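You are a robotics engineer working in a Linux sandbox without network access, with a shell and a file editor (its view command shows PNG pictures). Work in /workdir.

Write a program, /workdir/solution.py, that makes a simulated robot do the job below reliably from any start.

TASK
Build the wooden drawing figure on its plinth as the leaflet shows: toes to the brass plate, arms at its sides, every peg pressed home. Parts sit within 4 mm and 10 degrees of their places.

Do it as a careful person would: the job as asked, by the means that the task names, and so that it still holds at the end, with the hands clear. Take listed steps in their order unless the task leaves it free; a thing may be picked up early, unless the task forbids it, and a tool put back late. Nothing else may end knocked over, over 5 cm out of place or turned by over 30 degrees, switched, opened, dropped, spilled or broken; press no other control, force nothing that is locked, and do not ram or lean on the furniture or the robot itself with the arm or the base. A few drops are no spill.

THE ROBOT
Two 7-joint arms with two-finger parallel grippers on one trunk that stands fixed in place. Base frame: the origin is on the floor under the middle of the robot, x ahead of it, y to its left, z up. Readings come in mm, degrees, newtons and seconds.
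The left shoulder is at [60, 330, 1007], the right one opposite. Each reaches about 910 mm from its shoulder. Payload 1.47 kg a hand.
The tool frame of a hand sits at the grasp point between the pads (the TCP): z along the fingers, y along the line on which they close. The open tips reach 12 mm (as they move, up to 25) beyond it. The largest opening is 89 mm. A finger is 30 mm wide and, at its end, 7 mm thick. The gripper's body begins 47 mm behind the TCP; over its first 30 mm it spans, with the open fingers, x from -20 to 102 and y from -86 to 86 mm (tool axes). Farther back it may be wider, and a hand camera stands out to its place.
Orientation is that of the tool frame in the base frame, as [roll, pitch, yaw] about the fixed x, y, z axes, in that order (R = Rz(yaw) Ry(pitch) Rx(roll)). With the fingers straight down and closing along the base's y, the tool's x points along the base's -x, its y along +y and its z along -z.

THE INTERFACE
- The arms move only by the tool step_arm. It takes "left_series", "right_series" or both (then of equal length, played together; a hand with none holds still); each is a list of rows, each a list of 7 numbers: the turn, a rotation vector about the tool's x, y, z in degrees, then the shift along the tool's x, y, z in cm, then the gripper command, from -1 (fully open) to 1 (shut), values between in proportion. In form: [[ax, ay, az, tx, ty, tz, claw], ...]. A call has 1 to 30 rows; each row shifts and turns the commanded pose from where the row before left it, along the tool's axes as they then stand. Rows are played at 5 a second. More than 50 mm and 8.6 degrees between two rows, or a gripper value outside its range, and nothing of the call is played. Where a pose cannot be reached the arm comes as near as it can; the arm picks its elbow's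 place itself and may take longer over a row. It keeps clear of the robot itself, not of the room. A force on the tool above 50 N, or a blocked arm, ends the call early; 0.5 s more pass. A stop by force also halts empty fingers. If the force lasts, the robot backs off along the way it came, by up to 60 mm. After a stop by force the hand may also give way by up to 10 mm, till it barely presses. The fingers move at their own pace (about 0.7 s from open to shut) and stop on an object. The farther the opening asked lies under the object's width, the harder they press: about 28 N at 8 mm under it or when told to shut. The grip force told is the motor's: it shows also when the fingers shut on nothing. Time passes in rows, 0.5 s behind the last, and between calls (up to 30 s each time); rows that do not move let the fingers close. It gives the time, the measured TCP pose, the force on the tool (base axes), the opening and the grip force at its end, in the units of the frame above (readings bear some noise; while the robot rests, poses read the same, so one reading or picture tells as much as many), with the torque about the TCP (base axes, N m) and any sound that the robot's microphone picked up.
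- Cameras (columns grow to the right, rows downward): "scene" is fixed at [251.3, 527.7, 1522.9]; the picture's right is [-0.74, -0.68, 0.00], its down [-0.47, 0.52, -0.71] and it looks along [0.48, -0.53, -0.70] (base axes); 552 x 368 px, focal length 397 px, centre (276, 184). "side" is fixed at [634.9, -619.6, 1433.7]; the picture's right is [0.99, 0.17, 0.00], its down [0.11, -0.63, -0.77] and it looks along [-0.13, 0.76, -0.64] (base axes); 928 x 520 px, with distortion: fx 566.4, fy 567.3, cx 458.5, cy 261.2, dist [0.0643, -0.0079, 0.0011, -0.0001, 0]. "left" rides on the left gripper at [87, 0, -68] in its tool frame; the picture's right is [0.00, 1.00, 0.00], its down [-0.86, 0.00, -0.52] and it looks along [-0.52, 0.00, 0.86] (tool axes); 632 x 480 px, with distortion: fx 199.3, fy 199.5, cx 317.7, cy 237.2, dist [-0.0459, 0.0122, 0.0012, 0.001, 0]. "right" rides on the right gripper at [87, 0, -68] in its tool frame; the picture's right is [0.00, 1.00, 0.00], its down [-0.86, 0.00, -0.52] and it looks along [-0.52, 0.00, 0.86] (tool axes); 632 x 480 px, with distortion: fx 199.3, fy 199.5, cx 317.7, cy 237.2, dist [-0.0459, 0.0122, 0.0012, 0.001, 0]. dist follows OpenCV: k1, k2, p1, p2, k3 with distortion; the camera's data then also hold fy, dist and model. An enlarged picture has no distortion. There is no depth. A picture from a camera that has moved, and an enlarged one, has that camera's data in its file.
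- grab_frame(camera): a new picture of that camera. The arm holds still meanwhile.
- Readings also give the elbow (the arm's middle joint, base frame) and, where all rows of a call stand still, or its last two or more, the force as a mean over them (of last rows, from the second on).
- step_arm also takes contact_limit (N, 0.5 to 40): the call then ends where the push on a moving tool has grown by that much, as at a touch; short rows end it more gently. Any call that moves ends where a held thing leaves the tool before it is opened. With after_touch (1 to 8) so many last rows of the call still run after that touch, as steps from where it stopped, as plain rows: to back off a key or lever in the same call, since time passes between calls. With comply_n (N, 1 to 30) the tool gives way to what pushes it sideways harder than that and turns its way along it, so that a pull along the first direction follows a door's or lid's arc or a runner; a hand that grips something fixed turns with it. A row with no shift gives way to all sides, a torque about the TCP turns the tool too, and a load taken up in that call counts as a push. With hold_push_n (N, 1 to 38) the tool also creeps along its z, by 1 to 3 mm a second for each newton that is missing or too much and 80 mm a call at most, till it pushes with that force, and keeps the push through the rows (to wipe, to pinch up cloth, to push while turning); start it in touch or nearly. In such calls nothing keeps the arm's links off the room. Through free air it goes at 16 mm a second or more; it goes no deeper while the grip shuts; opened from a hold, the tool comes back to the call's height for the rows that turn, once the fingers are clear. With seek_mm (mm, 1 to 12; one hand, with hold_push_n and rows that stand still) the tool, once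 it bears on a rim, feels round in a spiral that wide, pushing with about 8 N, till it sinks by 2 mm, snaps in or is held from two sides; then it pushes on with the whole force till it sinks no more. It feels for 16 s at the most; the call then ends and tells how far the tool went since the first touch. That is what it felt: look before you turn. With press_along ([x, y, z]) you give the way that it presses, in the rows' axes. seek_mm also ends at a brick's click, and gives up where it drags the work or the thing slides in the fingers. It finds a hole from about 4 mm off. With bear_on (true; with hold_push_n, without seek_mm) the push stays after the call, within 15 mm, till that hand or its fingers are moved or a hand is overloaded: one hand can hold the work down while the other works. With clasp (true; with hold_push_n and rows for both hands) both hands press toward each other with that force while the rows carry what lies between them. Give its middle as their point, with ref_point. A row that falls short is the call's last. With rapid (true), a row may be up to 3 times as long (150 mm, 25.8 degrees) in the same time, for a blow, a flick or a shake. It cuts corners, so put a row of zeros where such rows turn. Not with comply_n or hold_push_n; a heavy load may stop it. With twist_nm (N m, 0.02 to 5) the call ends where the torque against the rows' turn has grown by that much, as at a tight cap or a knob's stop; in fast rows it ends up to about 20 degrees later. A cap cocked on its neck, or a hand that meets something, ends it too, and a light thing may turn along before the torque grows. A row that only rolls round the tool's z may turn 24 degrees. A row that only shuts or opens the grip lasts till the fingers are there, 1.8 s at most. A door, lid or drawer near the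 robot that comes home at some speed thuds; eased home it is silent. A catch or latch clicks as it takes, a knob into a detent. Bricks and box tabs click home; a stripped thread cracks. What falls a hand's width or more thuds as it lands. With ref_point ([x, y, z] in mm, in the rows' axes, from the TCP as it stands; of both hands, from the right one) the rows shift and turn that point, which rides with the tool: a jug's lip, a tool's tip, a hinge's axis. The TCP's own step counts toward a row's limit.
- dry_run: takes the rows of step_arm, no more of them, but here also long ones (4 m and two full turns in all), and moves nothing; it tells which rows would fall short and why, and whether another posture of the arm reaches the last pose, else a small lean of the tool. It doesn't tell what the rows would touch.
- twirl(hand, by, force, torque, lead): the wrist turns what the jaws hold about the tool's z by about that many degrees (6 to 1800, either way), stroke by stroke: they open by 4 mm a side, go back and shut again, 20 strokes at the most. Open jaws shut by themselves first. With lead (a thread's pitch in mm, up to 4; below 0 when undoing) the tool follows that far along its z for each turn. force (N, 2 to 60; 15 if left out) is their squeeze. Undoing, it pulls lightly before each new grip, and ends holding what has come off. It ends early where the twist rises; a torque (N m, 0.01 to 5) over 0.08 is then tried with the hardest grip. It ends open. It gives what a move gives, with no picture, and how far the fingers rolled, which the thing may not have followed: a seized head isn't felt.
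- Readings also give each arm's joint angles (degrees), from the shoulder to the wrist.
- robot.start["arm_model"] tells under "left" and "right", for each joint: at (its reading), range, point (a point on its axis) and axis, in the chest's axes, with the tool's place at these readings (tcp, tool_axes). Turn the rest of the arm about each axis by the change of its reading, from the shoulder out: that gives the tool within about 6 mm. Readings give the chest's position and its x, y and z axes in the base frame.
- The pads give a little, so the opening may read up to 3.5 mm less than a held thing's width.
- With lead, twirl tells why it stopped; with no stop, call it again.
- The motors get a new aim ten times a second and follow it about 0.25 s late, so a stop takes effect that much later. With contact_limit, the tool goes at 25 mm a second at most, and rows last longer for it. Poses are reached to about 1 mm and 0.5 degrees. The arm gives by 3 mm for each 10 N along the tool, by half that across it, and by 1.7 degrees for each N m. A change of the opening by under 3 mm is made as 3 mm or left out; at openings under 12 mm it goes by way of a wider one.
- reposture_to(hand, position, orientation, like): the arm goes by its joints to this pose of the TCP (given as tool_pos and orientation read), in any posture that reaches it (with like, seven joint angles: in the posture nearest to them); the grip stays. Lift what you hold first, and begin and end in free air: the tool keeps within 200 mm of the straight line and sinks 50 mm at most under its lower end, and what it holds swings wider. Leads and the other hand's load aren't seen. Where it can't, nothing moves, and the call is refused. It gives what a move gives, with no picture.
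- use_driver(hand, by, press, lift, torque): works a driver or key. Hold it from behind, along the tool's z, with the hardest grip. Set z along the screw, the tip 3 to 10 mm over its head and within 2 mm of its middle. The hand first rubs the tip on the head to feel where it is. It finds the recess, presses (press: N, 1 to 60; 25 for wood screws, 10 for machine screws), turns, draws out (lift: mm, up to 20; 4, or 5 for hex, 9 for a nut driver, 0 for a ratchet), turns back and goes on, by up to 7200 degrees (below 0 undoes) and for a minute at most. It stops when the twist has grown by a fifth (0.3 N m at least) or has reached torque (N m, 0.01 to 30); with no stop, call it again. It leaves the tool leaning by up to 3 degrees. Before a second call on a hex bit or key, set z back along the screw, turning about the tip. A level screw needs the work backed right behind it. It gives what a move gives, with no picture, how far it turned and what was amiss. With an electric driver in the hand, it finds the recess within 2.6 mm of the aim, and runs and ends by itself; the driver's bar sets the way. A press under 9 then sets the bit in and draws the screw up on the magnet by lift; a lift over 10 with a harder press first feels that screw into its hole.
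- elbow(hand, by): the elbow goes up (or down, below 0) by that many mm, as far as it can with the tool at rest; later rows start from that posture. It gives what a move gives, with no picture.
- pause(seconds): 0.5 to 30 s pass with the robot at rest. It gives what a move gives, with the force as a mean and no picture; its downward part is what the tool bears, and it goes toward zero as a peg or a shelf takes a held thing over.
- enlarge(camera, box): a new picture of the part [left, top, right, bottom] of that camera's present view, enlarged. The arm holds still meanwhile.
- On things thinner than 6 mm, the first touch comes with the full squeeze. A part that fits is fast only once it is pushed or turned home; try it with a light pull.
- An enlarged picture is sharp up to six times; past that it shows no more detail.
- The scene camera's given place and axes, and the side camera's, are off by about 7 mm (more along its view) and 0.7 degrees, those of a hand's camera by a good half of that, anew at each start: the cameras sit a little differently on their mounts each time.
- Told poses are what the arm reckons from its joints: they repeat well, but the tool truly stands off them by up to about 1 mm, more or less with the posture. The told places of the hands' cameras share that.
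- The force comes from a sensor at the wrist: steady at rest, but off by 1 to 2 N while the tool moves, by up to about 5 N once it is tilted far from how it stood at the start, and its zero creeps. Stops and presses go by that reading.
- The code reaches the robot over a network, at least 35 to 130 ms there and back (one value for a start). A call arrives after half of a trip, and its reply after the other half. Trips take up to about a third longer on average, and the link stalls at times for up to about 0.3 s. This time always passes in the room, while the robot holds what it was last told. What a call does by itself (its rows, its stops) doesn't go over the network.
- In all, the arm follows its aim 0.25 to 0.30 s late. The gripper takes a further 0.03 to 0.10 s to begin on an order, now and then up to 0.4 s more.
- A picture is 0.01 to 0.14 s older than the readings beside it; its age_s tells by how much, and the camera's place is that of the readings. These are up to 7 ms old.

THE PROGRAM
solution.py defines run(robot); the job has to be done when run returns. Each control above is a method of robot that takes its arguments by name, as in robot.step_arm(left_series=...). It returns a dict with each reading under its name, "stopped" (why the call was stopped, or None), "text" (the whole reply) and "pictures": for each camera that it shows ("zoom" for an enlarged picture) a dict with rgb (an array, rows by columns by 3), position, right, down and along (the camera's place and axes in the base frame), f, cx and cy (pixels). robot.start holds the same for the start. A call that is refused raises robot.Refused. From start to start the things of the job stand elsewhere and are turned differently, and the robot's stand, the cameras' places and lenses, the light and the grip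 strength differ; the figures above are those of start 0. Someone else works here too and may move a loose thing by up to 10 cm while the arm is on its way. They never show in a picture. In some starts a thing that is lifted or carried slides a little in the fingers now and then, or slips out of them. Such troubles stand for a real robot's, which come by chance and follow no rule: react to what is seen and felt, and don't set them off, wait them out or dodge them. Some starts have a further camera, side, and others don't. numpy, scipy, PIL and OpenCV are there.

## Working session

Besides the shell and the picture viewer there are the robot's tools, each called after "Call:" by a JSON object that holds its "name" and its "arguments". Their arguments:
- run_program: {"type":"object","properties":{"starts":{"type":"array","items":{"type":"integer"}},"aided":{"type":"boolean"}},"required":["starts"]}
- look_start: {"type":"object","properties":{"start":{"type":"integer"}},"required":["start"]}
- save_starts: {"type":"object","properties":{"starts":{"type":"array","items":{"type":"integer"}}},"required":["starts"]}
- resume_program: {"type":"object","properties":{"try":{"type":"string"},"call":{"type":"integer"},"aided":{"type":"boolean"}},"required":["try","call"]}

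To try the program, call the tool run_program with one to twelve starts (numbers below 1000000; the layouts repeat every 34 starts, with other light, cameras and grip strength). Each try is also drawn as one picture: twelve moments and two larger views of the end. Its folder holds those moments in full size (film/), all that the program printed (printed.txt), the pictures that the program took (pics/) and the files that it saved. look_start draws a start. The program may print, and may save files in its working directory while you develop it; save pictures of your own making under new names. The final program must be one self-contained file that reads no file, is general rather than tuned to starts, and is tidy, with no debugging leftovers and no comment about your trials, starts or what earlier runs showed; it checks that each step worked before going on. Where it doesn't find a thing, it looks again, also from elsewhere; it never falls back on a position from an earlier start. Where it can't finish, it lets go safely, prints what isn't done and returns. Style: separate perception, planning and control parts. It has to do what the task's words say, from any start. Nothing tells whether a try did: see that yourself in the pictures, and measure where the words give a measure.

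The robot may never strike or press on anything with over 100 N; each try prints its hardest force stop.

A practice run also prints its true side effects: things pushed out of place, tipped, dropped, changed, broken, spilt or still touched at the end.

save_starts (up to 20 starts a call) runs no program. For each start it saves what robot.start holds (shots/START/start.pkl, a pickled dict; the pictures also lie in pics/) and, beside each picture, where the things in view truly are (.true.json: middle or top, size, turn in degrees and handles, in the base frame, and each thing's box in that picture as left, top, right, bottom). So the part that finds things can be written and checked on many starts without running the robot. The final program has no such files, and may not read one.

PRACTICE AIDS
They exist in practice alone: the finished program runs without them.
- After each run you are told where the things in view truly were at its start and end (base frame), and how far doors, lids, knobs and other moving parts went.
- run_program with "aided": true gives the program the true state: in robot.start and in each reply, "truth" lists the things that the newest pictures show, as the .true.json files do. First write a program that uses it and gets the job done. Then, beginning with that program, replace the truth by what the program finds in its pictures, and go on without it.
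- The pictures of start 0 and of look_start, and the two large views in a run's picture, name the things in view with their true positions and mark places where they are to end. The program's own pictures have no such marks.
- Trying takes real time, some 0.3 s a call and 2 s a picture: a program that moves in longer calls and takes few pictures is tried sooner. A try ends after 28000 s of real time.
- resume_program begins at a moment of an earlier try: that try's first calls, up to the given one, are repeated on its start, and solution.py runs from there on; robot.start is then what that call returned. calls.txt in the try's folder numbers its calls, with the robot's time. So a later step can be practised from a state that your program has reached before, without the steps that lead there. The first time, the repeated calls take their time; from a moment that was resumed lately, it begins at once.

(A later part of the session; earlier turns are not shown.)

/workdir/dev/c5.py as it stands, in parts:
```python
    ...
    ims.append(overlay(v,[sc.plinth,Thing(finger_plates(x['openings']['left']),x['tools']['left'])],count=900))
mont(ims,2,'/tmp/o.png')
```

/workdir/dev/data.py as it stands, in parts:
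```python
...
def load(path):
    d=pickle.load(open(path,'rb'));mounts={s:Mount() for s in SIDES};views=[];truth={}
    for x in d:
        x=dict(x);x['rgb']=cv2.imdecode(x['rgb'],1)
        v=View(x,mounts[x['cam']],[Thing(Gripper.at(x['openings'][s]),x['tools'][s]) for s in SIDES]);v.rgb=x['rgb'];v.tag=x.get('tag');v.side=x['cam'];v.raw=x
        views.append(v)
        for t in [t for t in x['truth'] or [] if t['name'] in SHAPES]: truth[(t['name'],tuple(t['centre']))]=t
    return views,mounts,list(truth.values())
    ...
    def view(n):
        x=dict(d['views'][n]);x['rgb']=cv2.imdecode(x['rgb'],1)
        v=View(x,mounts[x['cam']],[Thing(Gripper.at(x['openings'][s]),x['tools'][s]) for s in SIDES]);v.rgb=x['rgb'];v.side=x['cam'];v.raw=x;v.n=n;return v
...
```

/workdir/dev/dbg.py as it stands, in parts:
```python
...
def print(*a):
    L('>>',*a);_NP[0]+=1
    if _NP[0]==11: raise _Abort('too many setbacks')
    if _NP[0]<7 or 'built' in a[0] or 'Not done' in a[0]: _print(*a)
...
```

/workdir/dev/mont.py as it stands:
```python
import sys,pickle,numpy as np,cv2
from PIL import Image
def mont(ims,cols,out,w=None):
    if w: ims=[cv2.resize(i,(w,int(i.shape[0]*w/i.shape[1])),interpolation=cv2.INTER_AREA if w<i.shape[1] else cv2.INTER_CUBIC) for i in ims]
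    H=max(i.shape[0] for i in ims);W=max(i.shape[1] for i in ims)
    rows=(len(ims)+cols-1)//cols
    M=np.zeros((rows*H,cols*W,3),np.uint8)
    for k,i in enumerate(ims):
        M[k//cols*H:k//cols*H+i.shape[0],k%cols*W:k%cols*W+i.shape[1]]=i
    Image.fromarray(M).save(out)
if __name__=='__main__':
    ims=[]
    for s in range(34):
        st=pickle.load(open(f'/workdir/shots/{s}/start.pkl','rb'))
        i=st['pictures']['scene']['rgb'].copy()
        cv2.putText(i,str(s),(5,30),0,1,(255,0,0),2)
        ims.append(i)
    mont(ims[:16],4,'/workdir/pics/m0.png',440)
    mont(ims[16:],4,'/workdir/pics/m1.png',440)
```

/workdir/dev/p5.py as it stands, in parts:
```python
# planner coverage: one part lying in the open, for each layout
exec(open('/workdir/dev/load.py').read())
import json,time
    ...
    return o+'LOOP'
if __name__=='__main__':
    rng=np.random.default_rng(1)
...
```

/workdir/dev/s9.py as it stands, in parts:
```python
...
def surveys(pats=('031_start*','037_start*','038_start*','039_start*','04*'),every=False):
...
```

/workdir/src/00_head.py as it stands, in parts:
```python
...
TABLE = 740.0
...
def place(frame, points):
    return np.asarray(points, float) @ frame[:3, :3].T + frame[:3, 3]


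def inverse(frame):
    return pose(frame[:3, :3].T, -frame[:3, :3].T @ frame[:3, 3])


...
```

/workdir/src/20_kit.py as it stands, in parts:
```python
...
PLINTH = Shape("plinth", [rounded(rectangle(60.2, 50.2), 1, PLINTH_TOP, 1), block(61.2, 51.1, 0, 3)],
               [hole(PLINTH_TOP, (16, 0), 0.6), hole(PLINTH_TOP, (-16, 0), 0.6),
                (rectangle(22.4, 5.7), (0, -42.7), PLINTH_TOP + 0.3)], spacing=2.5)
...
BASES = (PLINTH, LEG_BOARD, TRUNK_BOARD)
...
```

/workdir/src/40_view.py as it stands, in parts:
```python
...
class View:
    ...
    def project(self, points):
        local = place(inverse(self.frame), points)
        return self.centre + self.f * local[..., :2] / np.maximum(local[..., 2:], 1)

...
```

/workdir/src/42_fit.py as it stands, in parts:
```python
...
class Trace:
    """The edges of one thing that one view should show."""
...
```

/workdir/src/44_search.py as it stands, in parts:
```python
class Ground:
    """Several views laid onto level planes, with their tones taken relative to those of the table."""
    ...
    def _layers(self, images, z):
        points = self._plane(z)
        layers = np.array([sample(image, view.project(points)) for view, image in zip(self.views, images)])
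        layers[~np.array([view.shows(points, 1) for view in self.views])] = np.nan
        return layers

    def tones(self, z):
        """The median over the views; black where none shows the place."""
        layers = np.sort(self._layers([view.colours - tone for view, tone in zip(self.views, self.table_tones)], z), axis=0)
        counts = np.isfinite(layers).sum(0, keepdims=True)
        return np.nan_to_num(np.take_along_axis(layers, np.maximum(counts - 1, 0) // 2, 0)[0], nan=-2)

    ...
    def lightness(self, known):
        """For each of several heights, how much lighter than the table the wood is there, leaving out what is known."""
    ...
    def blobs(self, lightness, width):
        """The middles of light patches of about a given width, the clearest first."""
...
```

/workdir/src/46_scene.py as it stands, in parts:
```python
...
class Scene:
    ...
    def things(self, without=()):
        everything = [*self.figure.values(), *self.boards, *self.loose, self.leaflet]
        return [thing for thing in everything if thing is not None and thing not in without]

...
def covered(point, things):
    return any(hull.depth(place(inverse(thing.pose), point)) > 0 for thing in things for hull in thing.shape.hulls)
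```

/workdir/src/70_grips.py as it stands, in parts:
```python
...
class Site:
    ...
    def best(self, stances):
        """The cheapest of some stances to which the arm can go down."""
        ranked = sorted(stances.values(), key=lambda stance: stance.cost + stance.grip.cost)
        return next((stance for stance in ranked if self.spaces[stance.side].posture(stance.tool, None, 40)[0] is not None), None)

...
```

```bash
cd /workdir; cat src/85_rig.py src/80_hand.py; cat dev/s9.py dev/dbg.py; cat dev/lg.sh
```

```text
class Rig:
    """Both arms with their cameras: travels through free air and takes pictures."""

    # For the left camera, and mirrored for the right one: the eye, what it looks at, and which way is up.
    TOUR = np.array([((400, 70, 1060), (630, 200, 750), Z), ((670, 60, 1085), (620, 70, 750), -Y),
                     ((640, 320, 1085), (615, 260, 750), X), ((430, 420, 1060), (620, 170, 750), Z)])
    MIRRORS = {"left": np.array([1, 1, 1]), "right": np.array([1, -1, 1])}

    def __init__(self, robot):
        self.link = Link(robot)
        self.hands = {side: Hand(self.link, side) for side in SIDES}
        self.mounts = {side: Mount() for side in SIDES}
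        self.lenses = {side: {key: robot.start["pictures"][side][key] for key in ("f", "cx", "cy")} for side in SIDES}
        self.relief = Relief(UNSEEN)
        self.random = np.random.default_rng(0)

    def space(self, side, alone=False):
        hand, partner = self.hands[side], self.hands[other(side)]
        load = place(inverse(hand.hold.tool), hand.shape.skin[::12]) if hand.shape else None
        return Space(side, self.relief, None if alone else partner.joints, hand.opening, load)

    def withdraw(self, side):
        """Lifts a hand into free air: straight up, or as steeply as the arm's reach allows."""
        hand = self.hands[side]
        for _ in range(3):
            rise = self.space(side).rise_needed(hand.aim)
            if rise < 1:
                break
            inward = unit((hand.linkage.shoulder - hand.aim[:3, 3]) * (1, 1, 0))
            targets = [shifted(hand.aim, rise * (Z + slant * inward)) for slant in (0, 0.2, 0.5, 1, 2)]
            hand.move(next((target for target in targets if hand.linkage.follow(hand.joints, target) is not None), targets[0]))

    def park(self, side):
        hand, parked = self.hands[side], pose(DOWN @ turn(Y, 20), self.MIRRORS[side] * (350, 380, 1100))
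        if apart(hand.tool, parked)[0] > 10:
            self.travel(side, self.space(side, alone=True).posture(parked)[0], make_way=False)

    def travel(self, side, joints, make_way=True, beyond=()):
        """Goes through free air to a posture. The other arm makes way, also for the postures that are to follow."""
        if joints is None:
            raise Setback(f"the {side} arm has no posture for its next place")
        hand = self.hands[side]
        self.withdraw(side)
        way = np.vstack([np.linspace(hand.joints, joints, 30)[1:], *beyond])
        if make_way and not self.space(side).arm_clear(way).all():
            self.park(other(side))
        if not self._go(side, joints):
            raise Setback(f"the {side} arm found no free way")

    def _go(self, side, joints):
        """Follows a free way to a posture, and plans anew where the arm strays from it. Tells whether it got there."""
        hand = self.hands[side]
        for _ in range(4):
            route = self.space(side).route(hand.joints, joints, self.random)
            if route is None or all(hand.swing(posture) for posture in route):
                return route is not None
        return False

    def come_over(self, side, tool, least=0.0):
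        """Brings a hand into free air straight over a pose, in a posture from which it can go down to it."""
        hand, space = self.hands[side], self.space(side, alone=True)
        joints, _ = space.posture(tool, hand.joints, max(space.rise_needed(tool), least))
        below = None if joints is None else hand.linkage.follow(joints, tool)
        self.travel(side, joints, beyond=[] if below is None else [below])

    def observe(self, side, probes, covers, elevations, other_eyes=()):
        """Takes a camera to where it sees some points well. Tells whether there is such a place."""
        hand, partner, space = self.hands[side], self.hands[other(side)], self.space(side)
        space.gap += 10
        covers = covers + [Thing(Gripper.at(partner.opening), partner.tool)]
        self.withdraw(side)
        for joints in itertools.islice(viewpoints(space, hand.joints, probes, covers, elevations, other_eyes), 6):
            if self._go(side, joints):
                hand.rest()
                return True
        return False

    def sees(self, side, point):
        """Whether a point is near a camera and well within its picture."""
        right, down, along = EYE_AXES @ (place(inverse(self.hands[side].tool), point) - EYE)
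        return along < 400 and abs(right) < 0.8 * along and abs(down) < 0.9 * along

    def picture(self, side, centre, span):
        """An enlarged picture that is so many mm high around a point."""
        lens = self.lenses[side]
        right, down, along = EYE_AXES @ (place(inverse(self.hands[side].tool), centre) - EYE)
        pixel = np.array([lens["cx"], lens["cy"]]) + lens["f"] * np.array([right, down]) / along
        return self._enlarged(side, pixel, 480 * along / (lens["f"] * span))

    def _enlarged(self, side, pixel, zoom):
        size = np.array([632, 480])
        half = size / 2 / np.clip(zoom, 1.2, 6)
        pixel = np.clip(pixel, half, size - half)
        reply = self.link.call("enlarge", camera=side, box=np.r_[pixel - half, pixel + half].tolist())
        grippers = [Thing(Gripper.at(hand.opening), hand.tool) for hand in self.hands.values()]
        return View(reply["pictures"]["zoom"], self.mounts[side], grippers)

    def fingers(self, side):
        """A hand's fingers and a view of them, which shows how the camera sits, though hardly how far off."""
        hand = self.hands[side]
        hand.grip(40)
        view = self._enlarged(side, (self.lenses[side]["cx"], 300), 3)
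        plates = Thing(finger_plates(hand.opening), hand.tool)
        return Tie(plates, hand.tool, (0.3, 0.3, 3, 0.1, 0.1, 0.1), axes=turn_onto(Z, 20 * Z - EYE)), view

    def tour(self, side, spread):
        """A camera's views of the table, from places that stray from the usual ones by about a spread."""
        self.park(other(side))
        views, hand, space = [], self.hands[side], self.space(side)
        for eye, target, up in self.TOUR * self.MIRRORS[side]:
            eye = eye + spread * self.random.uniform(-1, 1, 3)
            for drawn in (0, 0.15, 0.3, 0.45):
                tool = camera_pose(eye + drawn * (space.linkage.shoulder - eye) * (1, 1, 0), target, up)
                tool = camera_pose(place(tool, EYE) + 1.3 * space.rise_needed(tool) * Z, target, up)
                joints = None if space.rise_needed(tool) else space.posture(tool, hand.joints)[0]
                if joints is not None:
                    self.travel(side, joints)
                    hand.rest()
                    views.append(self._enlarged(side, (self.lenses[side]["cx"], 172), 1.9))
                    break
        return views

# ======================================================================================================================
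# CONTROL
# ======================================================================================================================

class Setback(Exception):
    """A step did not go as planned; the job looks again and tries anew."""


class Link:
    """The calls to the robot, with the newest readings and a count of the snaps heard."""

    def __init__(self, robot):
        self.robot = robot
        self.readings = dict(robot.start)
        self.snaps = 0

    def call(self, name, **arguments):
        reply = getattr(self.robot, name)(**arguments)
        self.readings.update(reply)
        self.snaps += sum(line.count("snap") for line in reply["text"].splitlines() if line.startswith("heard"))
        return reply


class Hand:
    """One arm with its gripper. Rows are relative, so the pose last commanded is kept here."""

    STAGE = np.array([20, 18, 22, 20, 28, 20, 35])  # the most that each joint turns in one call

    def __init__(self, link, side):
        self.link, self.side, self.linkage = link, side, LINKAGES[side]
        self.aim = self.tool
        self.claw = 1 - 2 * min(self.opening / FULL_OPENING, 1)
        self.shape = None  # of the part in the fingers
        self.hold = None  # how it is held

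    def _reading(self, name):
        return np.array(self.link.readings[f"{self.side}_{name}"], float)

    @property
    def tool(self):
        roll, pitch, yaw = self._reading("orientation")
        return pose(turn(Z, yaw) @ turn(Y, pitch) @ turn(X, roll), self._reading("tool_pos"))

    @property
    def eye(self):
        return place(self.tool, EYE)

    @property
    def joints(self):
        return self._reading("joint angles")

    @property
    def opening(self):
        return float(self._reading("opening"))

    @property
    def force(self):
        return self._reading("ft_force")

    @property
    def part(self):
        """The part in the fingers, where it is now."""
        return Thing(self.shape, self.tool @ inverse(self.hold.tool))

    def holds(self, width):
        return width - 5 < self.opening < width + 2.5

    def _play(self, rows, **options):
        rows = [[float(value) for value in (*row, self.claw)] for row in rows]
        return self.link.call("step_arm", **{f"{self.side}_series": rows}, **options)["stopped"]

    def rest(self, rows=1):
        self._play([np.zeros(6)] * rows)

    def grip(self, opening):
        self.claw = float(np.clip(1 - 2 * opening / FULL_OPENING, -1, 1))
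        self.rest()

    def glide(self, target, step=25.0, **options):
        """Moves the aim on a straight line, by at most so many mm a row. Gives the reason if the arm was stopped."""
        start = self.aim
        spin, shift = to_rotvec(start[:3, :3].T @ target[:3, :3]), target[:3, 3] - start[:3, 3]
        count = int(max(np.linalg.norm(shift) / step, np.degrees(np.linalg.norm(spin)) / 4)) + 1
        rows = [np.r_[np.degrees(spin), (start[:3, :3] @ from_rotvec(spin * n / count)).T @ shift / 10] / count
                for n in range(count)] + [np.zeros(6)]
        for first in range(0, len(rows), 30):
            stopped = self._play(rows[first:first + 30], **options)
            if stopped:
                self.rest(2)
                self.aim = self.tool
                return stopped
        self.aim = target
        return None

    def move(self, target, step=25.0, **options):
        """Goes straight to a pose through free air, and checks that it got there."""
        stopped = self.glide(target, step, **options)
        distance, angle = apart(self.tool, target)
        if stopped or distance > 3 or angle > 2:
            self.aim = self.tool
            raise Setback(f"the {self.side} hand was held up: {stopped or 'out of reach'}")

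    def creep(self, target, limit=4.0, step=4.0):
        """Goes slowly toward a pose, allowing for the way the arm now stands off its aim, and stops at a touch."""
        offset = np.clip(self.aim[:3, 3] - self.tool[:3, 3], -1.5, 1.5)
        return self.glide(shifted(target, offset), step, contact_limit=limit)

    def press(self, at, unloaded, limit, deepest):
        """Pushes straight down on a point, harder and harder till a snap is heard. Gives the force that it came to.

        The arm gives under the load, so its aim is set ahead by that much and the tool stays over the point."""
        path, snaps, lever = self.tool, self.link.snaps, at - self.tool[:3, 3]
        for _ in range(24):
            force = self.force - unloaded
            if self.link.snaps > snaps or force[2] > limit or self.tool[2, 3] < deepest:
                break
            touching = force[2] > 1.2
            path[:3, 3] = np.r_[path[:2, 3] + 0.15 * force[:2] * touching, self.tool[2, 3] - 1.6 * (not touching)]
            shift, spin = self.linkage.give(self.joints, (force[2] + 3) * touching * Z, self.tool[:3, 3] + lever)
            if self.glide(pose(from_rotvec(-spin) @ path[:3, :3], path[:3, 3] - shift)):
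                break
        path[2, 3] = self.tool[2, 3]
        self.glide(path, 4)
        return force[2]

    def swing(self, joints):
        """Goes to a posture on a straight line in joint space, and tells whether the arm kept to that line.

        The stages are short, so that the robot has no cause to choose another way."""
        start = self.joints
        count = int(np.abs((joints - start) / self.STAGE).max()) + 1
        for stage in np.linspace(start, joints, count + 1)[1:]:
            try:
                self._reposture(stage)
            except self.link.robot.Refused:
                self.move(self.linkage.tool(stage))
            if np.linalg.norm(self.linkage.balls(self.joints) - self.linkage.balls(stage), axis=1).max() > 30:
                return False
        return True

    def _reposture(self, joints):
        target = self.linkage.tool(joints)
        r = target[:3, :3]
        pitch = np.arctan2(-r[2, 0], np.hypot(r[0, 0], r[1, 0]))
        angles = np.degrees([np.arctan2(r[2, 1], r[2, 2]), pitch, np.arctan2(r[1, 0], r[0, 0])])
        stopped = self.link.call("reposture_to", hand=self.side, position=target[:3, 3].tolist(),
                                 orientation=angles.tolist(), like=joints.tolist())["stopped"]
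        self.aim = target
        if stopped or apart(self.tool, target)[0] > 5:
            self.rest(2)
            self.aim = self.tool
            raise Setback(f"the {self.side} arm was held up: {stopped}")

# survey cases from full runs: (label, views, known things, true lying parts)
def surveys(pats=('031_start*','037_start*','038_start*','039_start*','04*'),every=False):
    for pat in pats:
      for path in sorted(glob.glob('/workdir/runs/'+pat)):
        run=path.split('/')[-1];d,mounts,view=rundump(run[:-1]+'['+run[-1]+']')
        ev=[e for e in d['events'] if e[0]=='survey']
        for k,e in enumerate(ev[:3] if not every else ev):
            ns=[n for n in range(e[1],e[2]) if abs(d['views'][n]['f']/d['views'][0]['f']-1)<.02 or 0][:8]
            ns=[n for n in ns if n<e[1]+10];views=[view(n) for n in ns];sc=undump(e[3]);T={}
            for v in views:
                for t in v.raw['truth'] or []: T[t['name'],tuple(np.round(np.array(t['centre'])/3))]=t
            sc.loose=[p for p in sc.loose if p.base is not None];kn=sc.things()
            true=[]
            for t in T.values():
                if t['name'] in SHAPES and SHAPES[t['name']] not in (*BASES,LEAFLET) and min([np.linalg.norm(p.middle-t['centre']) for p in kn]+[np.linalg.norm(c-t['centre']) for _,c in true])>8: true.append((SHAPES[t['name']],np.array(t['centre'],float)))
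            yield '%s#%d'%(run,k),views,sc,true


# ---------------- debugging (not part of the final program)
import pickle,time,traceback,os
np.set_printoptions(precision=1,suppress=True,linewidth=200)
_LOG=open('log.txt','w');_T0=time.time();_J=[None];_N=[0];_VIEWS=[];_LASTV=[None]
def L(*a):
    _LOG.write('%4.0f '%(_J[0].rig.link.readings.get('time',0) if _J[0] else 0)+' '.join(('%.2f'%x if isinstance(x,float) else str(x)) for x in a)+'\n');_LOG.flush()
_print=print
_NP=[0]
class _Abort(Exception): pass
def print(*a):
    L('>>',*a);_NP[0]+=1
    if _NP[0]==11: raise _Abort('too many setbacks')
    if _NP[0]<7 or 'built' in a[0] or 'Not done' in a[0]: _print(*a)
def _overlay(v,things,others,tag):
    im=v.rgb.copy()
    for t in things:
        try: tr=Trace(t,v,list(things)+list(others),250)
        except Exception: continue
        if len(tr)==0: continue
        for p,q in zip(v.project(place(t.pose,tr.points)),tr.matches(.6)): cv2.circle(im,(int(p[0]*16),int(p[1]*16)),14,(0,255,0) if q>.5 else (255,0,80),-1,cv2.LINE_AA,4)
    cv2.putText(im,'%d %s'%(v.n,tag),(5,25),0,.8,(0,255,255),2);os.makedirs('ov',exist_ok=True);cv2.imwrite('ov/%03d.jpg'%v.n,im[...,::-1])
_vi=View.__init__
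def _vinit(s,picture,mount,grippers):
    _vi(s,picture,mount,grippers);s.rgb=picture['rgb'];s.n=_N[0];_N[0]+=1;_LASTV[0]=s
    d=dict(picture);d['rgb']=cv2.imencode('.jpg',d['rgb'],[1,97])[1];J=_J[0]
    d.update(n=s.n,cam=[k for k,m in J.rig.mounts.items() if m is mount][0],tools={k:h.tool for k,h in J.hands.items()},openings={k:h.opening for k,h in J.hands.items()},truth=J.rig.link.readings.get('truth'));_VIEWS.append(d)
View.__init__=_vinit
def _dump(sc): return None if sc is None else dict(things=[(t.shape.name,t.pose.copy(),t.base is not None) for t in sc.things()],figure=list(sc.figure))
_EV=[]
def _wrap(owner,name,after=None,before=None):
    f=getattr(owner,name) if not isinstance(owner,dict) else owner[name]
    def g(*a,**k):
        pre=before(*a,**k) if before else None;t=time.process_time();r=f(*a,**k)
        if after:
            try: after(r,pre,time.process_time()-t,*a,**k)
            except Exception: L('dbg',traceback.format_exc())
        return r
    if isinstance(owner,dict): owner[name]=g
    else: setattr(owner,name,g)
G=globals()
def _d(a,b):
    return (b[:3,3]-a[:3,3]).round(1),np.degrees(to_rotvec(b[:3,:3]@a[:3,:3].T)).round(1)
_wrap(G,'recheck',lambda r,p,t,part,views,o:(L('recheck',part.shape.name,r,*_d(p,part.pose),'v',views[0].n),len(views)<3 and _overlay(views[0],[part],o,'recheck %.2f'%r)),lambda part,*a:part.pose.copy())
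def _a_held(r,p,t,part,tool,views,o,lm=()):
    r=r or 0.;L('held',part.shape.name,r,*_d(inverse(tool)@p,inverse(tool)@part.pose),'v',[v.n for v in views],'cpu %.0f'%t);_EV.append(('held',part.shape.name,p,part.pose.copy(),tool,[v.n for v in views],_dump(_J[0].scene)))
    for v in views: _overlay(v,[part],o,'held %.2f'%r)
_wrap(G,'fit_held',_a_held,lambda part,*a:part.pose.copy())
def _a_fig(r,p,t,sc,views,carried=()):
    top=list(sc.figure.values())[-2:];o=sc.things()+list(carried)
    L('figure',_d(p,top[-1].pose)[0],*['%.2f'%agreement(x,views,o,.6) for x in top+list(carried)],'dev',_d(sc.plinth.pose@top[-1].seat if top[-1].seat is not None else p,top[-1].pose)[0],'v',[v.n for v in views],'eyes',[(round(float(np.degrees(np.arctan2(d[1],d[0])))),round(90-float(angle_between(d,Z)))) for d in [v.eye-place(top[-1].pose,top[-1].shape.height*Z) for v in views]])
    for v in views: _overlay(v,list(sc.figure.values())+list(carried),sc.things(list(sc.figure.values())),'figure')
_wrap(G,'fit_figure',_a_fig,lambda sc,*a:list(sc.figure.values())[-1].pose.copy())
def _a_pick(r,p,t,P,parts,f):
    part,s,mv=r
    if part is None: return L('plan NONE')
    L('PLAN',part.shape.name,'lean %.0f'%lean(part.pose),part.middle.round(),s.side,'MOVE' if mv else 'direct' if P.note[1] else 'HANDOVER','cost',float(P.note[0]),'w',float(s.grip.width),'open',float(s.opening),'tilt %.0f'%angle_between(s.tool[:3,2],-Z),'cpu %.0f'%t)
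_wrap(Planner,'pick',_a_pick,lambda P,*a:_EV.append(('plan',P.shape.name,_dump(P.scene))))
_wrap(Planner,'placing',lambda r,p,t,*a:L('placing',r and (r.side,round(float(r.cost),1),r.tool[:3,2].round(1))))
def _a_match(r,p,t,shape,centre,views,known,*a,**k):
    if len(views)<4 and r[1] is not None:
        L('  match',shape.name,r[0],centre.round(),r[1].middle.round(),'lean %.0f'%lean(r[1].pose),[v.n for v in views])
        if r[0]>getattr(views[0],'best',0):
            views[0].best=r[0]
            for v in views: _overlay(v,[r[1]],known,'%s %.2f'%(shape.name,r[0]))
_wrap(G,'match_near',_a_match)
_wrap(Job,'survey',lambda r,p,t,J:(L('surveyed cpu %.0f missing'%t,[s.name for s in J.scene.missing()],'plinth',J.scene.plinth.pose[:2,3],'%.1f'%heading(J.scene.plinth.pose),'leaflet',J.scene.leaflet.pose[:2,3].round(),'%.0f'%heading(J.scene.leaflet.pose)),_EV.append(('survey',p,_N[0],_dump(J.scene)))),lambda J:_N[0])
_wrap(Hand,'creep',lambda r,p,t,h,T,*a:L('creep',h.side,(h.tool-T)[:3,3],'F',h.force-p,'STOP' if r else ''),lambda h,*a:h.force)
_wrap(Hand,'grip',lambda r,p,t,h,o:o==0 and L('shut',h.side,h.opening))
_wrap(Job,'hand_over',lambda r,p,t,*a:L('handed',r.side),lambda J,g,m:L('HANDOVER',m.frame[:3,3].round(),'w',float(m.grip.width),'gap',float(Handover.gaps(g.hold,Handover.extents(m.grip,-1)[None])[0])))
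_wrap(Job,'lay_down',None,lambda J,h,*a:L('LAY',*a))
def _a_check(r,p,t,J,step):
    part=J.scene.figure[step.name];L('check',step.name,'dz %.1f yaw %.1f'%(r,J.scene.askew(step,part)),'v',_N[0]-1,'%.2f'%agreement(part,[_LASTV[0]],J.scene.things(),.6),'cam',_LASTV[0].correction[:3,3]);_overlay(_LASTV[0],list(J.scene.figure.values()),J.scene.things(),'check')
_wrap(Job,'check',_a_check)
def _a_seat(r,p,t,part,views,o,lm):
    L('seated',part.shape.name,r,*_d(p,part.pose),'v',[v.n for v in views])
    for v in views: _overlay(v,[part]+lm,o,'seated %.2f'%r)
_wrap(G,'fit_seated',_a_seat,lambda part,*a:part.pose.copy())
_SEAT=[None]
_wrap(Job,'_hover',lambda r,*a:_SEAT.__setitem__(0,r[:3,3]))
def _state(J,step):
    name='state_%04d.pkl'%J.rig.link.readings['time'];pickle.dump(dict(scene=_dump(J.scene),pressed=J.pressed,mounts={k:m.correction for k,m in J.rig.mounts.items()},lenses=J.rig.lenses),open(name,'wb'));L('STATE',name,'%.1f'%J.rig.link.readings['time'],step.name)
_wrap(Job,'advance',lambda r,p,t,J,step:step.name in J.pressed and L('DONE',step.name),_state)
_hp=Hand.press
def _press(h,at,unloaded,limit,deepest):
    g=h.glide;tr=[];z0=h.tool[:3,3]
    def gl(*a,**k):
        n=h.link.snaps;r=g(*a,**k);f=h.force-unloaded;tr.append('%.1f:%.0f%s%s'%(h.tool[2,3]-deepest,f[2],'(%.0f,%.0f)'%(f[0],f[1]) if np.hypot(*f[:2])>1.5 and limit<15 else '','*'*(h.link.snaps-n)));tr_l.append(np.hypot(*f[:2]));return r
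    tr_l=[];h.glide=gl
    try: r=_hp(h,at,unloaded,limit,deepest)
    finally: del h.glide
    L('press','%.0f'%r,*tr,'lat %.1f'%max(tr_l),'off',(h.tool[:3,3]-(_SEAT[0] if limit<30 else z0))[:2]);return r
Hand.press=_press
_lc=Link.call;_REP=[]
def _call(s,name,**k):
    H=_J[0].hands;rec=name=='reposture_to' and [s.readings['time'],k['hand'],H[k['hand']].joints,np.array(k['like']),H[other(k['hand'])].joints,H[k['hand']].shape is not None,None]
    if rec: _REP.append(rec)
    try: r=_lc(s,name,**k)
    except Exception as e:
        H=_J[0].hands;L('   REFUSED',name,e,k.get('hand'),np.array(k.get('like',0)),H['left'].joints,H['right'].joints,'gap %.0f'%gaps(LINKAGES['left'].balls(H['left'].joints),Linkage.RADII,LINKAGES['right'].balls(H['right'].joints),Linkage.RADII).min());raise
    if rec:
        rec[-1]=q=H[k['hand']].joints;K=LINKAGES[k['hand']]
        if np.linalg.norm(K.balls(q)-K.balls(rec[3]),axis=1).max()>30: L('   POSTURE OFF',k['hand'],q-rec[3],'from',rec[2],'like',rec[3],'gap %.0f'%gaps(K.balls(np.linspace(rec[2],rec[3],9)),Linkage.RADII,LINKAGES[other(k['hand'])].balls(rec[4]),Linkage.RADII).min())
    x=[l for l in r['text'].splitlines() if l.startswith('heard')]
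    if x or (r.get('stopped') and 'contact_limit' not in k): L('   !',name,*x,r.get('stopped') or '')
    return r
Link.call=_call
def run(robot):
    S=G.get('RESUME') and pickle.load(open('/workdir/runs/'+RESUME,'rb'))
    if S: robot.start['pictures']=S['lenses']
    J=_J[0]=Job(robot)
    if S:
        BY={s.name:s for s in [x.shape for x in STEPS]+[*BASES,LEAFLET]};sd=S['scene'];T=[Thing(BY[n],p.copy()) for n,p,_ in sd['things']];k=len(sd['figure']);sc=Scene(T[0],T[k:k+2],T[-1])
        for name,t in zip(sd['figure'][1:],T[1:k]): t.base=T[0];t.seat=[s for s in STEPS if s.name==name][0].seat;sc.figure[name]=t
        sc.loose=T[k+2:-1]
        for t,(_,_,seated) in zip(sc.loose,sd['things'][k+2:-1]):
            if seated: t.base=min(sc.boards,key=lambda b:np.linalg.norm(b.middle-t.middle));t.seat=inverse(t.base.pose)@t.pose
        J.scene,J.pressed,J.lost,J.surveys=sc,set(S['pressed']),False,1
        for s in SIDES: J.rig.mounts[s].correction=S['mounts'][s]
    try: J.run()
    except _Abort: _print('ABORT')
    except Exception: L(traceback.format_exc());_print(traceback.format_exc()[-700:])
    finally:
        pickle.dump(dict(views=_VIEWS,events=_EV,rep=_REP,mounts={k:m.correction for k,m in J.rig.mounts.items()}),open('dump.pkl','wb'));L('real %.0f cpu %.0f'%(time.time()-_T0,time.process_time()))
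#!/bin/bash
cut -c1-${2:-150} /workdir/runs/$1*/log.txt | grep -v " held \|placing\|creep.*\] $\|recheck\|shut\|snap $\|pressed home\|STATE\| figure \|  match\|posture off\| press .*\* \| check .* dz -\?0" | uniq -f1
```

```bash
cd /workdir; cat src/40_view.py | sed -n 1,104p; cat dev/load.py; grep -n "def " dev/data.py dev/mont.py
```

```text
# ======================================================================================================================
# PERCEPTION
# ======================================================================================================================

@dataclass(eq=False)
class Thing:
    shape: Shape
    pose: np.ndarray
    base: object = None  # the thing that it is seated in
    seat: np.ndarray = None  # its pose there

    @property
    def middle(self):
        return place(self.pose, self.shape.middle)


@dataclass(eq=False)
class Mount:
    """How a camera really sits on its hand, as a correction to the place that is told."""
    correction: np.ndarray = field(default_factory=lambda: np.eye(4))


class View:
    """An enlarged, undistorted picture from a hand camera, with the grippers as they stood when it was taken."""

    def __init__(self, picture, mount, grippers):
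        self.told = pose(np.stack([picture[axis] for axis in ("right", "down", "along")], 1), picture["position"])
        self.mount, self.grippers = mount, grippers
        self.correction = np.eye(4)  # for the error of the arm in this posture
        self.f, self.centre = float(picture["f"]), np.array([picture["cx"], picture["cy"]], float) - 0.5
        self.size = np.array(picture["rgb"].shape[1::-1])
        self.colours = tones(picture["rgb"])
        self.tensor = edge_tensor(self.colours)
        self.grain = float(np.sqrt(np.median(self.tensor[::4, ::4, 0] + self.tensor[::4, ::4, 2])))

    @property
    def frame(self):
        return self.told @ self.mount.correction @ self.correction

    @property
    def eye(self):
        return self.frame[:3, 3]

    def project(self, points):
        local = place(inverse(self.frame), points)
        return self.centre + self.f * local[..., :2] / np.maximum(local[..., 2:], 1)

    def shows(self, points, border=4):
        pixels = self.project(points)
        return ((pixels > border) & (pixels < self.size - 1 - border)).all(-1)

    def scale(self, point):
        """Pixels for each mm at a point."""
        return self.f / max(place(inverse(self.frame), point)[2], 1)


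def tones(rgb):
    """Lightness and two kinds of hue, on a logarithmic scale, so that differences don't depend on the light."""
    red, green, blue = cv2.split(np.log(rgb.astype(np.float32) + 20))
    return cv2.merge([(red + green + blue) / 3, red - blue, 2 * green - red - blue])


def edge_tensor(colours, blur=0.9):
    """The products xx, xy and yy of the picture's slopes, summed over its channels."""
    smooth = cv2.GaussianBlur(colours, (0, 0), blur)
    dx, dy = (cv2.Sobel(smooth, cv2.CV_32F, *order, scale=1 / 8) for order in ((1, 0), (0, 1)))
    return cv2.merge([cv2.transform(a * b, np.float32([[1, 1, 0.3]])) for a, b in ((dx, dx), (dx, dy), (dy, dy))])


def edge_strength(tensor, nx, ny):
    """How clearly the picture shows an edge with a given normal."""
    xx, xy, yy = tensor[..., 0], tensor[..., 1], tensor[..., 2]
    across = np.maximum(xx * nx ** 2 + 2 * xy * nx * ny + yy * ny ** 2, 0)
    return np.maximum(np.sqrt(across) - np.sqrt(np.maximum(xx + yy - across, 0)), 0)


def sample(image, pixels):
    return cv2.remap(image, pixels.astype(np.float32), None, cv2.INTER_LINEAR, borderMode=cv2.BORDER_REPLICATE)


def hidden(points, eye, things, margin):
    """Which points have one of the things between them and the eye."""
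    result = np.zeros(len(points), bool)
    for thing in things:
        back = inverse(thing.pose)
        origins, local_eye = place(back, points), place(back, eye)
        rays = unit(local_eye - origins)
        if not passes_near(origins, rays, thing.shape, margin).any():
            continue
        for hull in thing.shape.hulls:
            near = np.nonzero(passes_near(origins, rays, hull, margin) & ~result)[0]
            if len(near):
                entry, leave = hull.span(origins[near], rays[near], margin)
                distance = np.linalg.norm(local_eye - origins[near], axis=1)
                result[near] = (entry < leave) & (leave > 1 + 3 * max(margin, 0)) & (leave < distance)
    return result


def passes_near(origins, rays, solid, margin):
    offsets = solid.middle - origins
    along = np.maximum(np.sum(offsets * rays, axis=1), 0)
    return np.sum(offsets ** 2, axis=1) - along ** 2 < (solid.radius + max(margin, 0)) ** 2
import glob,sys,pickle,time
sys.path.insert(0,'/workdir/dev')
for _f in sorted(glob.glob('/workdir/src/*.py')): exec(compile(open(_f).read(),_f,'exec'))
from mont import mont
np.set_printoptions(precision=2,suppress=True,linewidth=200)
exec(open('/workdir/dev/data.py').read())
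dev/data.py:2:def dataset():
dev/data.py:4:def load(path):
dev/data.py:13:def from_truth(t):
dev/data.py:15:def overlay(v,things,others=(),k=1,tol=0.5,crop=None,count=300):
dev/data.py:27:def finger_pairs(views): return [(Thing(finger_plates(v.raw['openings'][v.side]),v.grippers[SIDES.index(v.side)].pose),v) for v in views if v.tag=='fingers']
dev/data.py:29:def rundump(pat):
dev/data.py:31:    def view(n):
dev/data.py:35:def undump(sd):
dev/data.py:44:def corr(T): return np.r_[T[:3,3],np.degrees(to_rotvec(T[:3,:3]))]
dev/mont.py:3:def mont(ims,cols,out,w=None):
```

```bash
cd /workdir; cat > dev/s10.py <<'EOF'
exec(open('/workdir/dev/load.py').read());exec(open('/workdir/dev/s9.py').read())
def table(G):
    light,hue,green=cv2.split(np.float32(G.tones(TABLE)))
    m=np.uint8((np.abs(light)<.45)&(np.abs(hue)<.16)&(np.abs(green)<.12))
    m=cv2.morphologyEx(m,cv2.MORPH_OPEN,np.ones((5,5),np.uint8))
    n,lab,st,_=cv2.connectedComponentsWithStats(m)
    big=np.nonzero(st[1:,4]>0.15*st[1:,4].max())[0]+1
    hull=cv2.convexHull(cv2.findNonZero(np.uint8(np.isin(lab,big))))
    out=np.zeros_like(m);cv2.fillConvexPoly(out,hull,1);return out
def mask_known(view,known,image,value,grow=0,all_=False):
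    for thing in known+view.grippers:
        for hull in thing.shape.hulls[0 if all_ else (1+(thing.shape is PLINTH))*(thing.shape in BASES):]:
            corners=place(thing.pose,hull.corners)
            if place(inverse(view.frame),corners)[:,2].min()>20:
                h=cv2.convexHull(np.int32(view.project(corners)))
                cv2.fillConvexPoly(image,h,value)
                if grow: cv2.polylines(image,[h],True,value,grow)
def edginess(G,known):
    ims=[]
    for v in G.views:
        e=np.sqrt(v.tensor[...,0]+v.tensor[...,2]);e=np.float32(e**2/(e**2+(3*v.grain)**2))
        mask_known(v,known,e,np.nan,4)
        for t in known:
            if t.shape in BASES:
                tr=Trace(t,v,[],900)
                for p in v.project(place(t.pose,tr.points)): cv2.circle(e,tuple(np.int32(np.round(p))),3,np.nan,-1)
        ims.append(e)
    flat=G._layers([cv2.dilate(np.nan_to_num(e,nan=1),np.ones((3,3),np.uint8)) for e in ims],TABLE)
    s=np.sort(flat,axis=0);cnt=np.isfinite(s).sum(0,keepdims=True)
    T=np.nan_to_num(np.take_along_axis(s,np.maximum(cnt-1,0)//3,0)[0],nan=1)
    cs=np.float32([(50,50),(250,50),(250,600),(50,600)]);res=[]
    for v,e in zip(G.views,ims):
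        P=np.c_[G.CORNER+G.CELL*cs,np.full(4,TABLE)];loc=place(inverse(v.frame),P);px=v.centre+v.f*loc[:,:2]/loc[:,2:]
        H=cv2.getPerspectiveTransform(np.float32(cs[:,::-1]),np.float32(px))
        res.append(np.maximum(e-cv2.warpPerspective(T,H,tuple(v.size),borderValue=1),0))
    return res
def edge_blobs(G,res,width):
    sig=0.35*width/G.CELL;R=[]
    for z in G.HEIGHTS[:3]:
        L=G._layers(res,z);ok=np.float32(np.isfinite(L));L=np.nan_to_num(L)
        b=lambda a:np.array([cv2.GaussianBlur(x,(0,0),sig) for x in a])
        w=b(ok);val=np.sqrt(b(L)/(w+.1))
        R.append((val*w).sum(0)/(w.sum(0)+1))
    R=np.float32(R);best=R.max(0);size=2*int(.3*width/G.CELL)+1
    r,c=np.nonzero((best==cv2.dilate(best,np.ones((size,size),np.uint8)))&(best>.02))
    pts=np.c_[G.cells[r,c],G.HEIGHTS[R.argmax(0)[r,c]]];return pts[np.argsort(-best[r,c])],best
if __name__=='__main__':
  ims=[]
  for name,views,sc,true in surveys(('037_start*','038_start*')):
    if not true: continue
    G=Ground(views);kn=sc.things();tb=table(G);li=G.lightness(kn);res=edginess(G,kn);out=[]
    on=lambda B:np.array([b for b in B if tb[tuple(np.int32((b[:2]-G.CORNER)/G.CELL))] and not covered(b,kn)])
    for sh,c in true:
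        A=on(G.blobs(li,sh.girth));B,best=edge_blobs(G,res,sh.girth);B=on(B);o=sh.name
        for X_ in (A,B):
            d=np.linalg.norm(X_[:,:2]-c[:2],axis=1);k=np.nonzero(d<12)[0]
            o+=' %d(%.0f,%.0f)'%(k[0],d[k[0]],X_[k[0],2]-c[2]) if len(k) else ' -'
        out.append(o)
    print(name,' | '.join(out),flush=True)
    im=cv2.cvtColor(np.uint8(np.clip(best*400,0,255)*(.5+.5*tb)),cv2.COLOR_GRAY2RGB)
    for sh,c in true: cv2.circle(im,tuple(np.int32((c[:2]-G.CORNER)/G.CELL)[::-1]),12,(255,0,0),1)
    ims.append(im)
  mont(ims[:6],2,'/tmp/o.png')
EOF
time python3 dev/s10.py
```

```text
037_start15#0 foot 10(8,1) 32(4,14) | thigh 0(4,-2) - | chest 0(10,4) -
037_start21#0 foot 2(9,1) 103(6,14) | chest 0(7,9) -
037_start21#1 foot 1(6,1) 99(6,14) | chest 0(7,9) -
037_start21#2 arm - 5(11,16)
037_start26#0 shin 0(8,1) 29(11,6) | thigh 2(6,6) - | foot 4(8,1) 14(8,14) | waist ball 8(7,7) 4(4,12) | chest - -
037_start3#0 shin 0(3,1) 57(10,0) | foot 3(5,1) - | shin 1(4,1) -
038_start11#0 foot 7(8,1) 15(9,14) | shin 3(11,1) - | foot 3(8,1) - | shin 1(5,1) 12(3,14) | waist ball 1(3,7) - | chest 0(7,4) - | neck 1(6,-3) 47(6,8)
038_start11#1 foot 6(11,1) 25(9,14) | shin 2(6,1) - | shin 1(5,1) - | waist ball 1(3,7) - | chest 0(9,4) - | neck 1(6,-3) 54(4,8)
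038_start11#2 foot 7(9,1) 15(7,14) | shin 2(6,1) - | shin 1(5,1) 7(9,14) | waist ball 1(3,7) - | chest 0(7,4) - | neck 1(6,-3) 18(2,8)
038_start27#0 foot 1(7,1) - | foot 0(8,-6) - | chest 0(8,4) - | neck 6(2,-1) 94(6,4)
038_start27#1 foot 0(8,-6) - | chest 1(8,4) - | neck 7(2,-1) 99(4,4)
038_start27#2 foot 0(8,-6) - | chest 1(8,4) - | neck 5(3,-1) 73(3,4)
038_start28#0 foot 1(5,-5) - | thigh 0(6,-9) - | foot 3(6,1) - | waist ball 2(9,3) 5(5,8) | chest - -
038_start28#1 waist ball - 0(7,12) | chest 0(8,5) -
038_start28#2 waist ball - 1(7,12) | chest 0(7,5) -
038_start31#0 foot 3(8,1) 7(6,14) | shin - - | foot 6(9,0) 13(10,13) | thigh 0(3,-2) - | neck 2(3,3) 12(9,2)
038_start31#1 neck 0(6,3) 2(10,2)
038_start5#0 foot 8(9,1) 9(9,14) | shin 1(11,1) 57(4,14) | foot 3(8,8) 0(9,13) | waist ball 3(4,3) 9(9,0) | chest - - | neck 6(6,3) 104(6,16)
038_start5#1 waist ball 2(4,3) 5(10,0) | chest - - | neck 2(6,3) 90(6,16)
038_start9#0 shin 4(2,1) - | shin 1(7,1) - | thigh 0(1,-2) 2(9,11) | waist ball 1(7,-4) 3(1,9) | chest 7(10,15) - | neck 9(2,3) 7(9,2)
038_start9#1 neck 1(3,2) 11(11,1)
038_start9#2 neck 0(4,3) 1(8,2)
real	2m6.994s
user	2m10.006s
sys	0m1.864s
```

View /tmp/o.png

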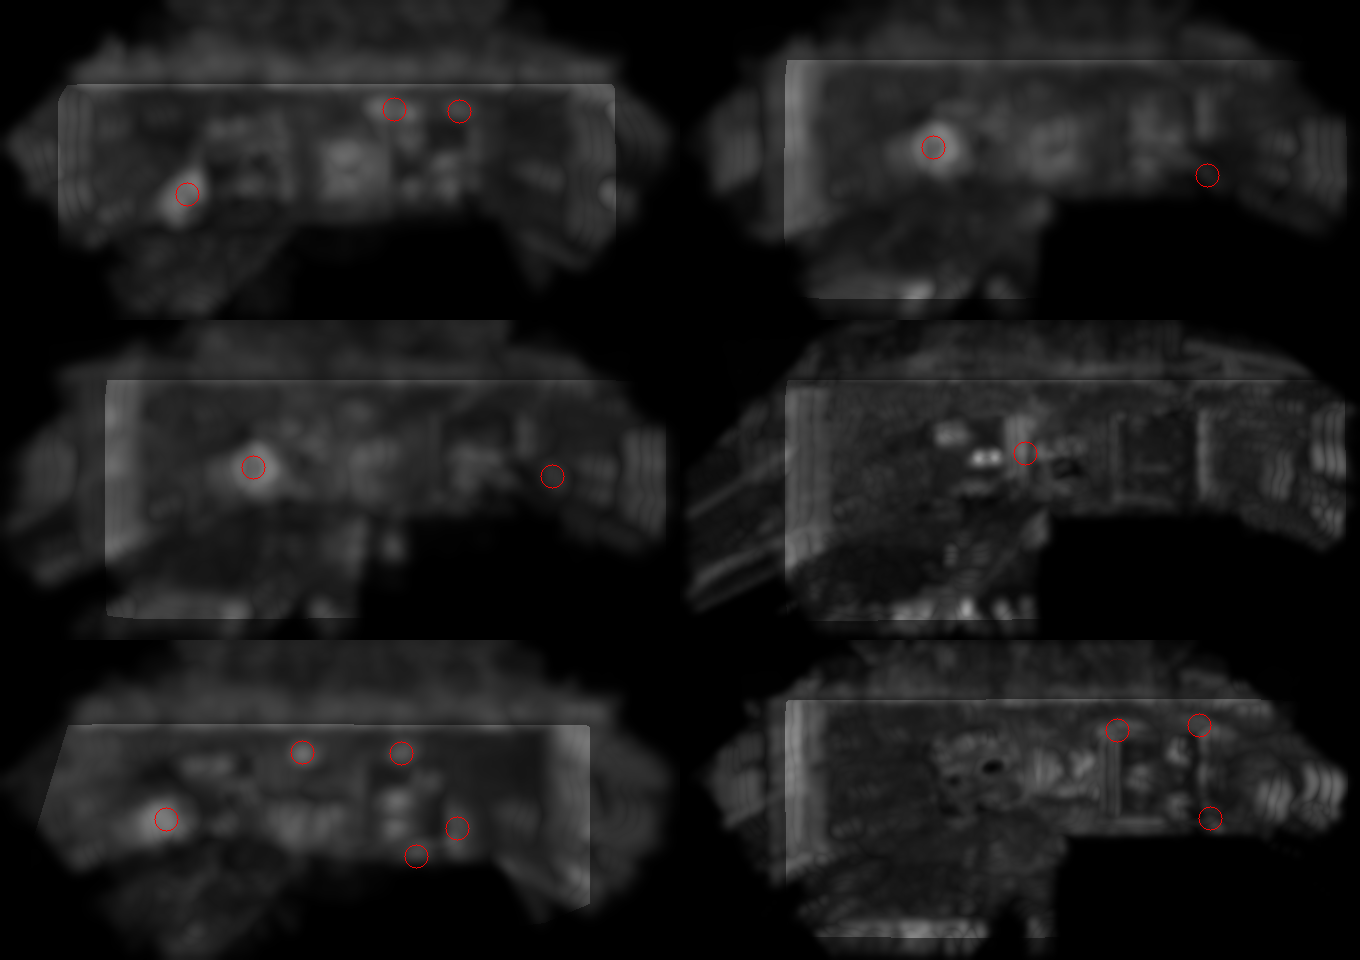

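```bash
cd /workdir; cat > dev/s11.py <<'EOF'
__name__='x';exec(open('/workdir/dev/s10.py').read())
def edginess(G,known,tb):
    ims=[]
    for v in G.views:
        e=np.sqrt(v.tensor[...,0]+v.tensor[...,2]);e=np.float32(e**2/(e**2+(3*v.grain)**2))
        mask_known(v,known,e,np.nan,5,True);ims.append(e)
    layers=[G._layers(ims,z) for z in G.HEIGHTS]
    return [(np.nansum(l,0)+.15)/(np.isfinite(l).sum(0)+1) for l in layers]
ims=[]
for name,views,sc,true in surveys(('037_start*','038_start*')):
    if not true: continue
    G=Ground(views);kn=sc.things();tb=cv2.erode(table(G),np.ones((41,41),np.uint8));res=edginess(G,kn,tb);out=[]
    on=lambda B:np.array([b for b in B if tb[tuple(np.int32((b[:2]-G.CORNER)/G.CELL))] and not covered(b,kn)])
    for sh,c in true:
        o=sh.name
        for k_ in (1.2,1.7):
            X_=on(G.blobs(res[:3],k_*sh.girth))
            d=np.linalg.norm(X_[:,:2]-c[:2],axis=1);k=np.nonzero(d<max(12,sh.radius/2))[0]
            o+=' %d(%.0f)'%(k[0],d[k[0]]) if len(k) else ' -'
        out.append(o)
    print(name[4:],' | '.join(out),flush=True)
    im=cv2.cvtColor(np.uint8(np.clip(res[1]*400,0,255)*(.5+.5*tb)),cv2.COLOR_GRAY2RGB)
    for sh,c in true: cv2.circle(im,tuple(np.int32((c[:2]-G.CORNER)/G.CELL)[::-1]),16,(255,0,0),1)
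    if name in ('038_start28#1','038_start9#0','038_start31#1','037_start21#2'): ims.append(im)
mont(ims[:6],2,'/tmp/o.png')
EOF
time python3 dev/s11.py
```

```text
start15#0 foot 11(10) 1(9) | thigh - - | chest - 3(15)
start21#0 foot 6(11) 1(11) | chest - -
start21#1 foot 3(10) 0(3) | chest - -
start21#2 arm 2(12) -
start26#0 shin - - | thigh - - | foot 0(7) 0(9) | waist ball 2(4) 2(4) | chest - 5(12)
start3#0 shin - - | foot - 6(5) | shin - -
start11#0 foot 18(4) - | shin 68(10) - | foot - - | shin - 1(11) | waist ball - - | chest - 6(15) | neck 0(6) 0(4)
start11#1 foot 18(4) 4(10) | shin 57(10) - | shin - 1(14) | waist ball - - | chest - 7(18) | neck 2(6) 0(4)
start11#2 foot 14(4) - | shin - - | shin 6(9) 0(11) | waist ball - - | chest - 8(16) | neck 1(6) 0(4)
start27#0 foot 24(8) 1(6) | foot - - | chest - - | neck 5(4) 6(10)
start27#1 foot - - | chest - - | neck 11(4) 5(11)
start27#2 foot - - | chest - - | neck 10(6) 7(11)
start28#0 foot 4(11) 1(9) | thigh 11(14) 8(10) | foot 0(11) 0(9) | waist ball 2(8) 2(4) | chest 4(17) 1(9)
start28#1 waist ball 0(2) 0(2) | chest 2(17) 1(11)
start28#2 waist ball 0(2) 0(4) | chest - 1(11)
start31#0 foot - 0(2) | shin - - | foot 5(7) 3(11) | thigh - - | neck 1(5) 1(3)
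start31#1 neck 0(3) 0(4)
start5#0 foot 8(9) 0(8) | shin - - | foot 5(7) 4(6) | waist ball - - | chest - - | neck 3(8) 9(7)
start5#1 waist ball - - | chest - - | neck 0(7) 6(7)
start9#0 shin - - | shin - - | thigh - - | waist ball - - | chest 9(17) 6(9) | neck 0(5) 0(1)
start9#1 neck 1(8) 0(6)
start9#2 neck 0(2) 0(6)
real	1m6.130s
user	1m7.077s
sys	0m1.129s
```

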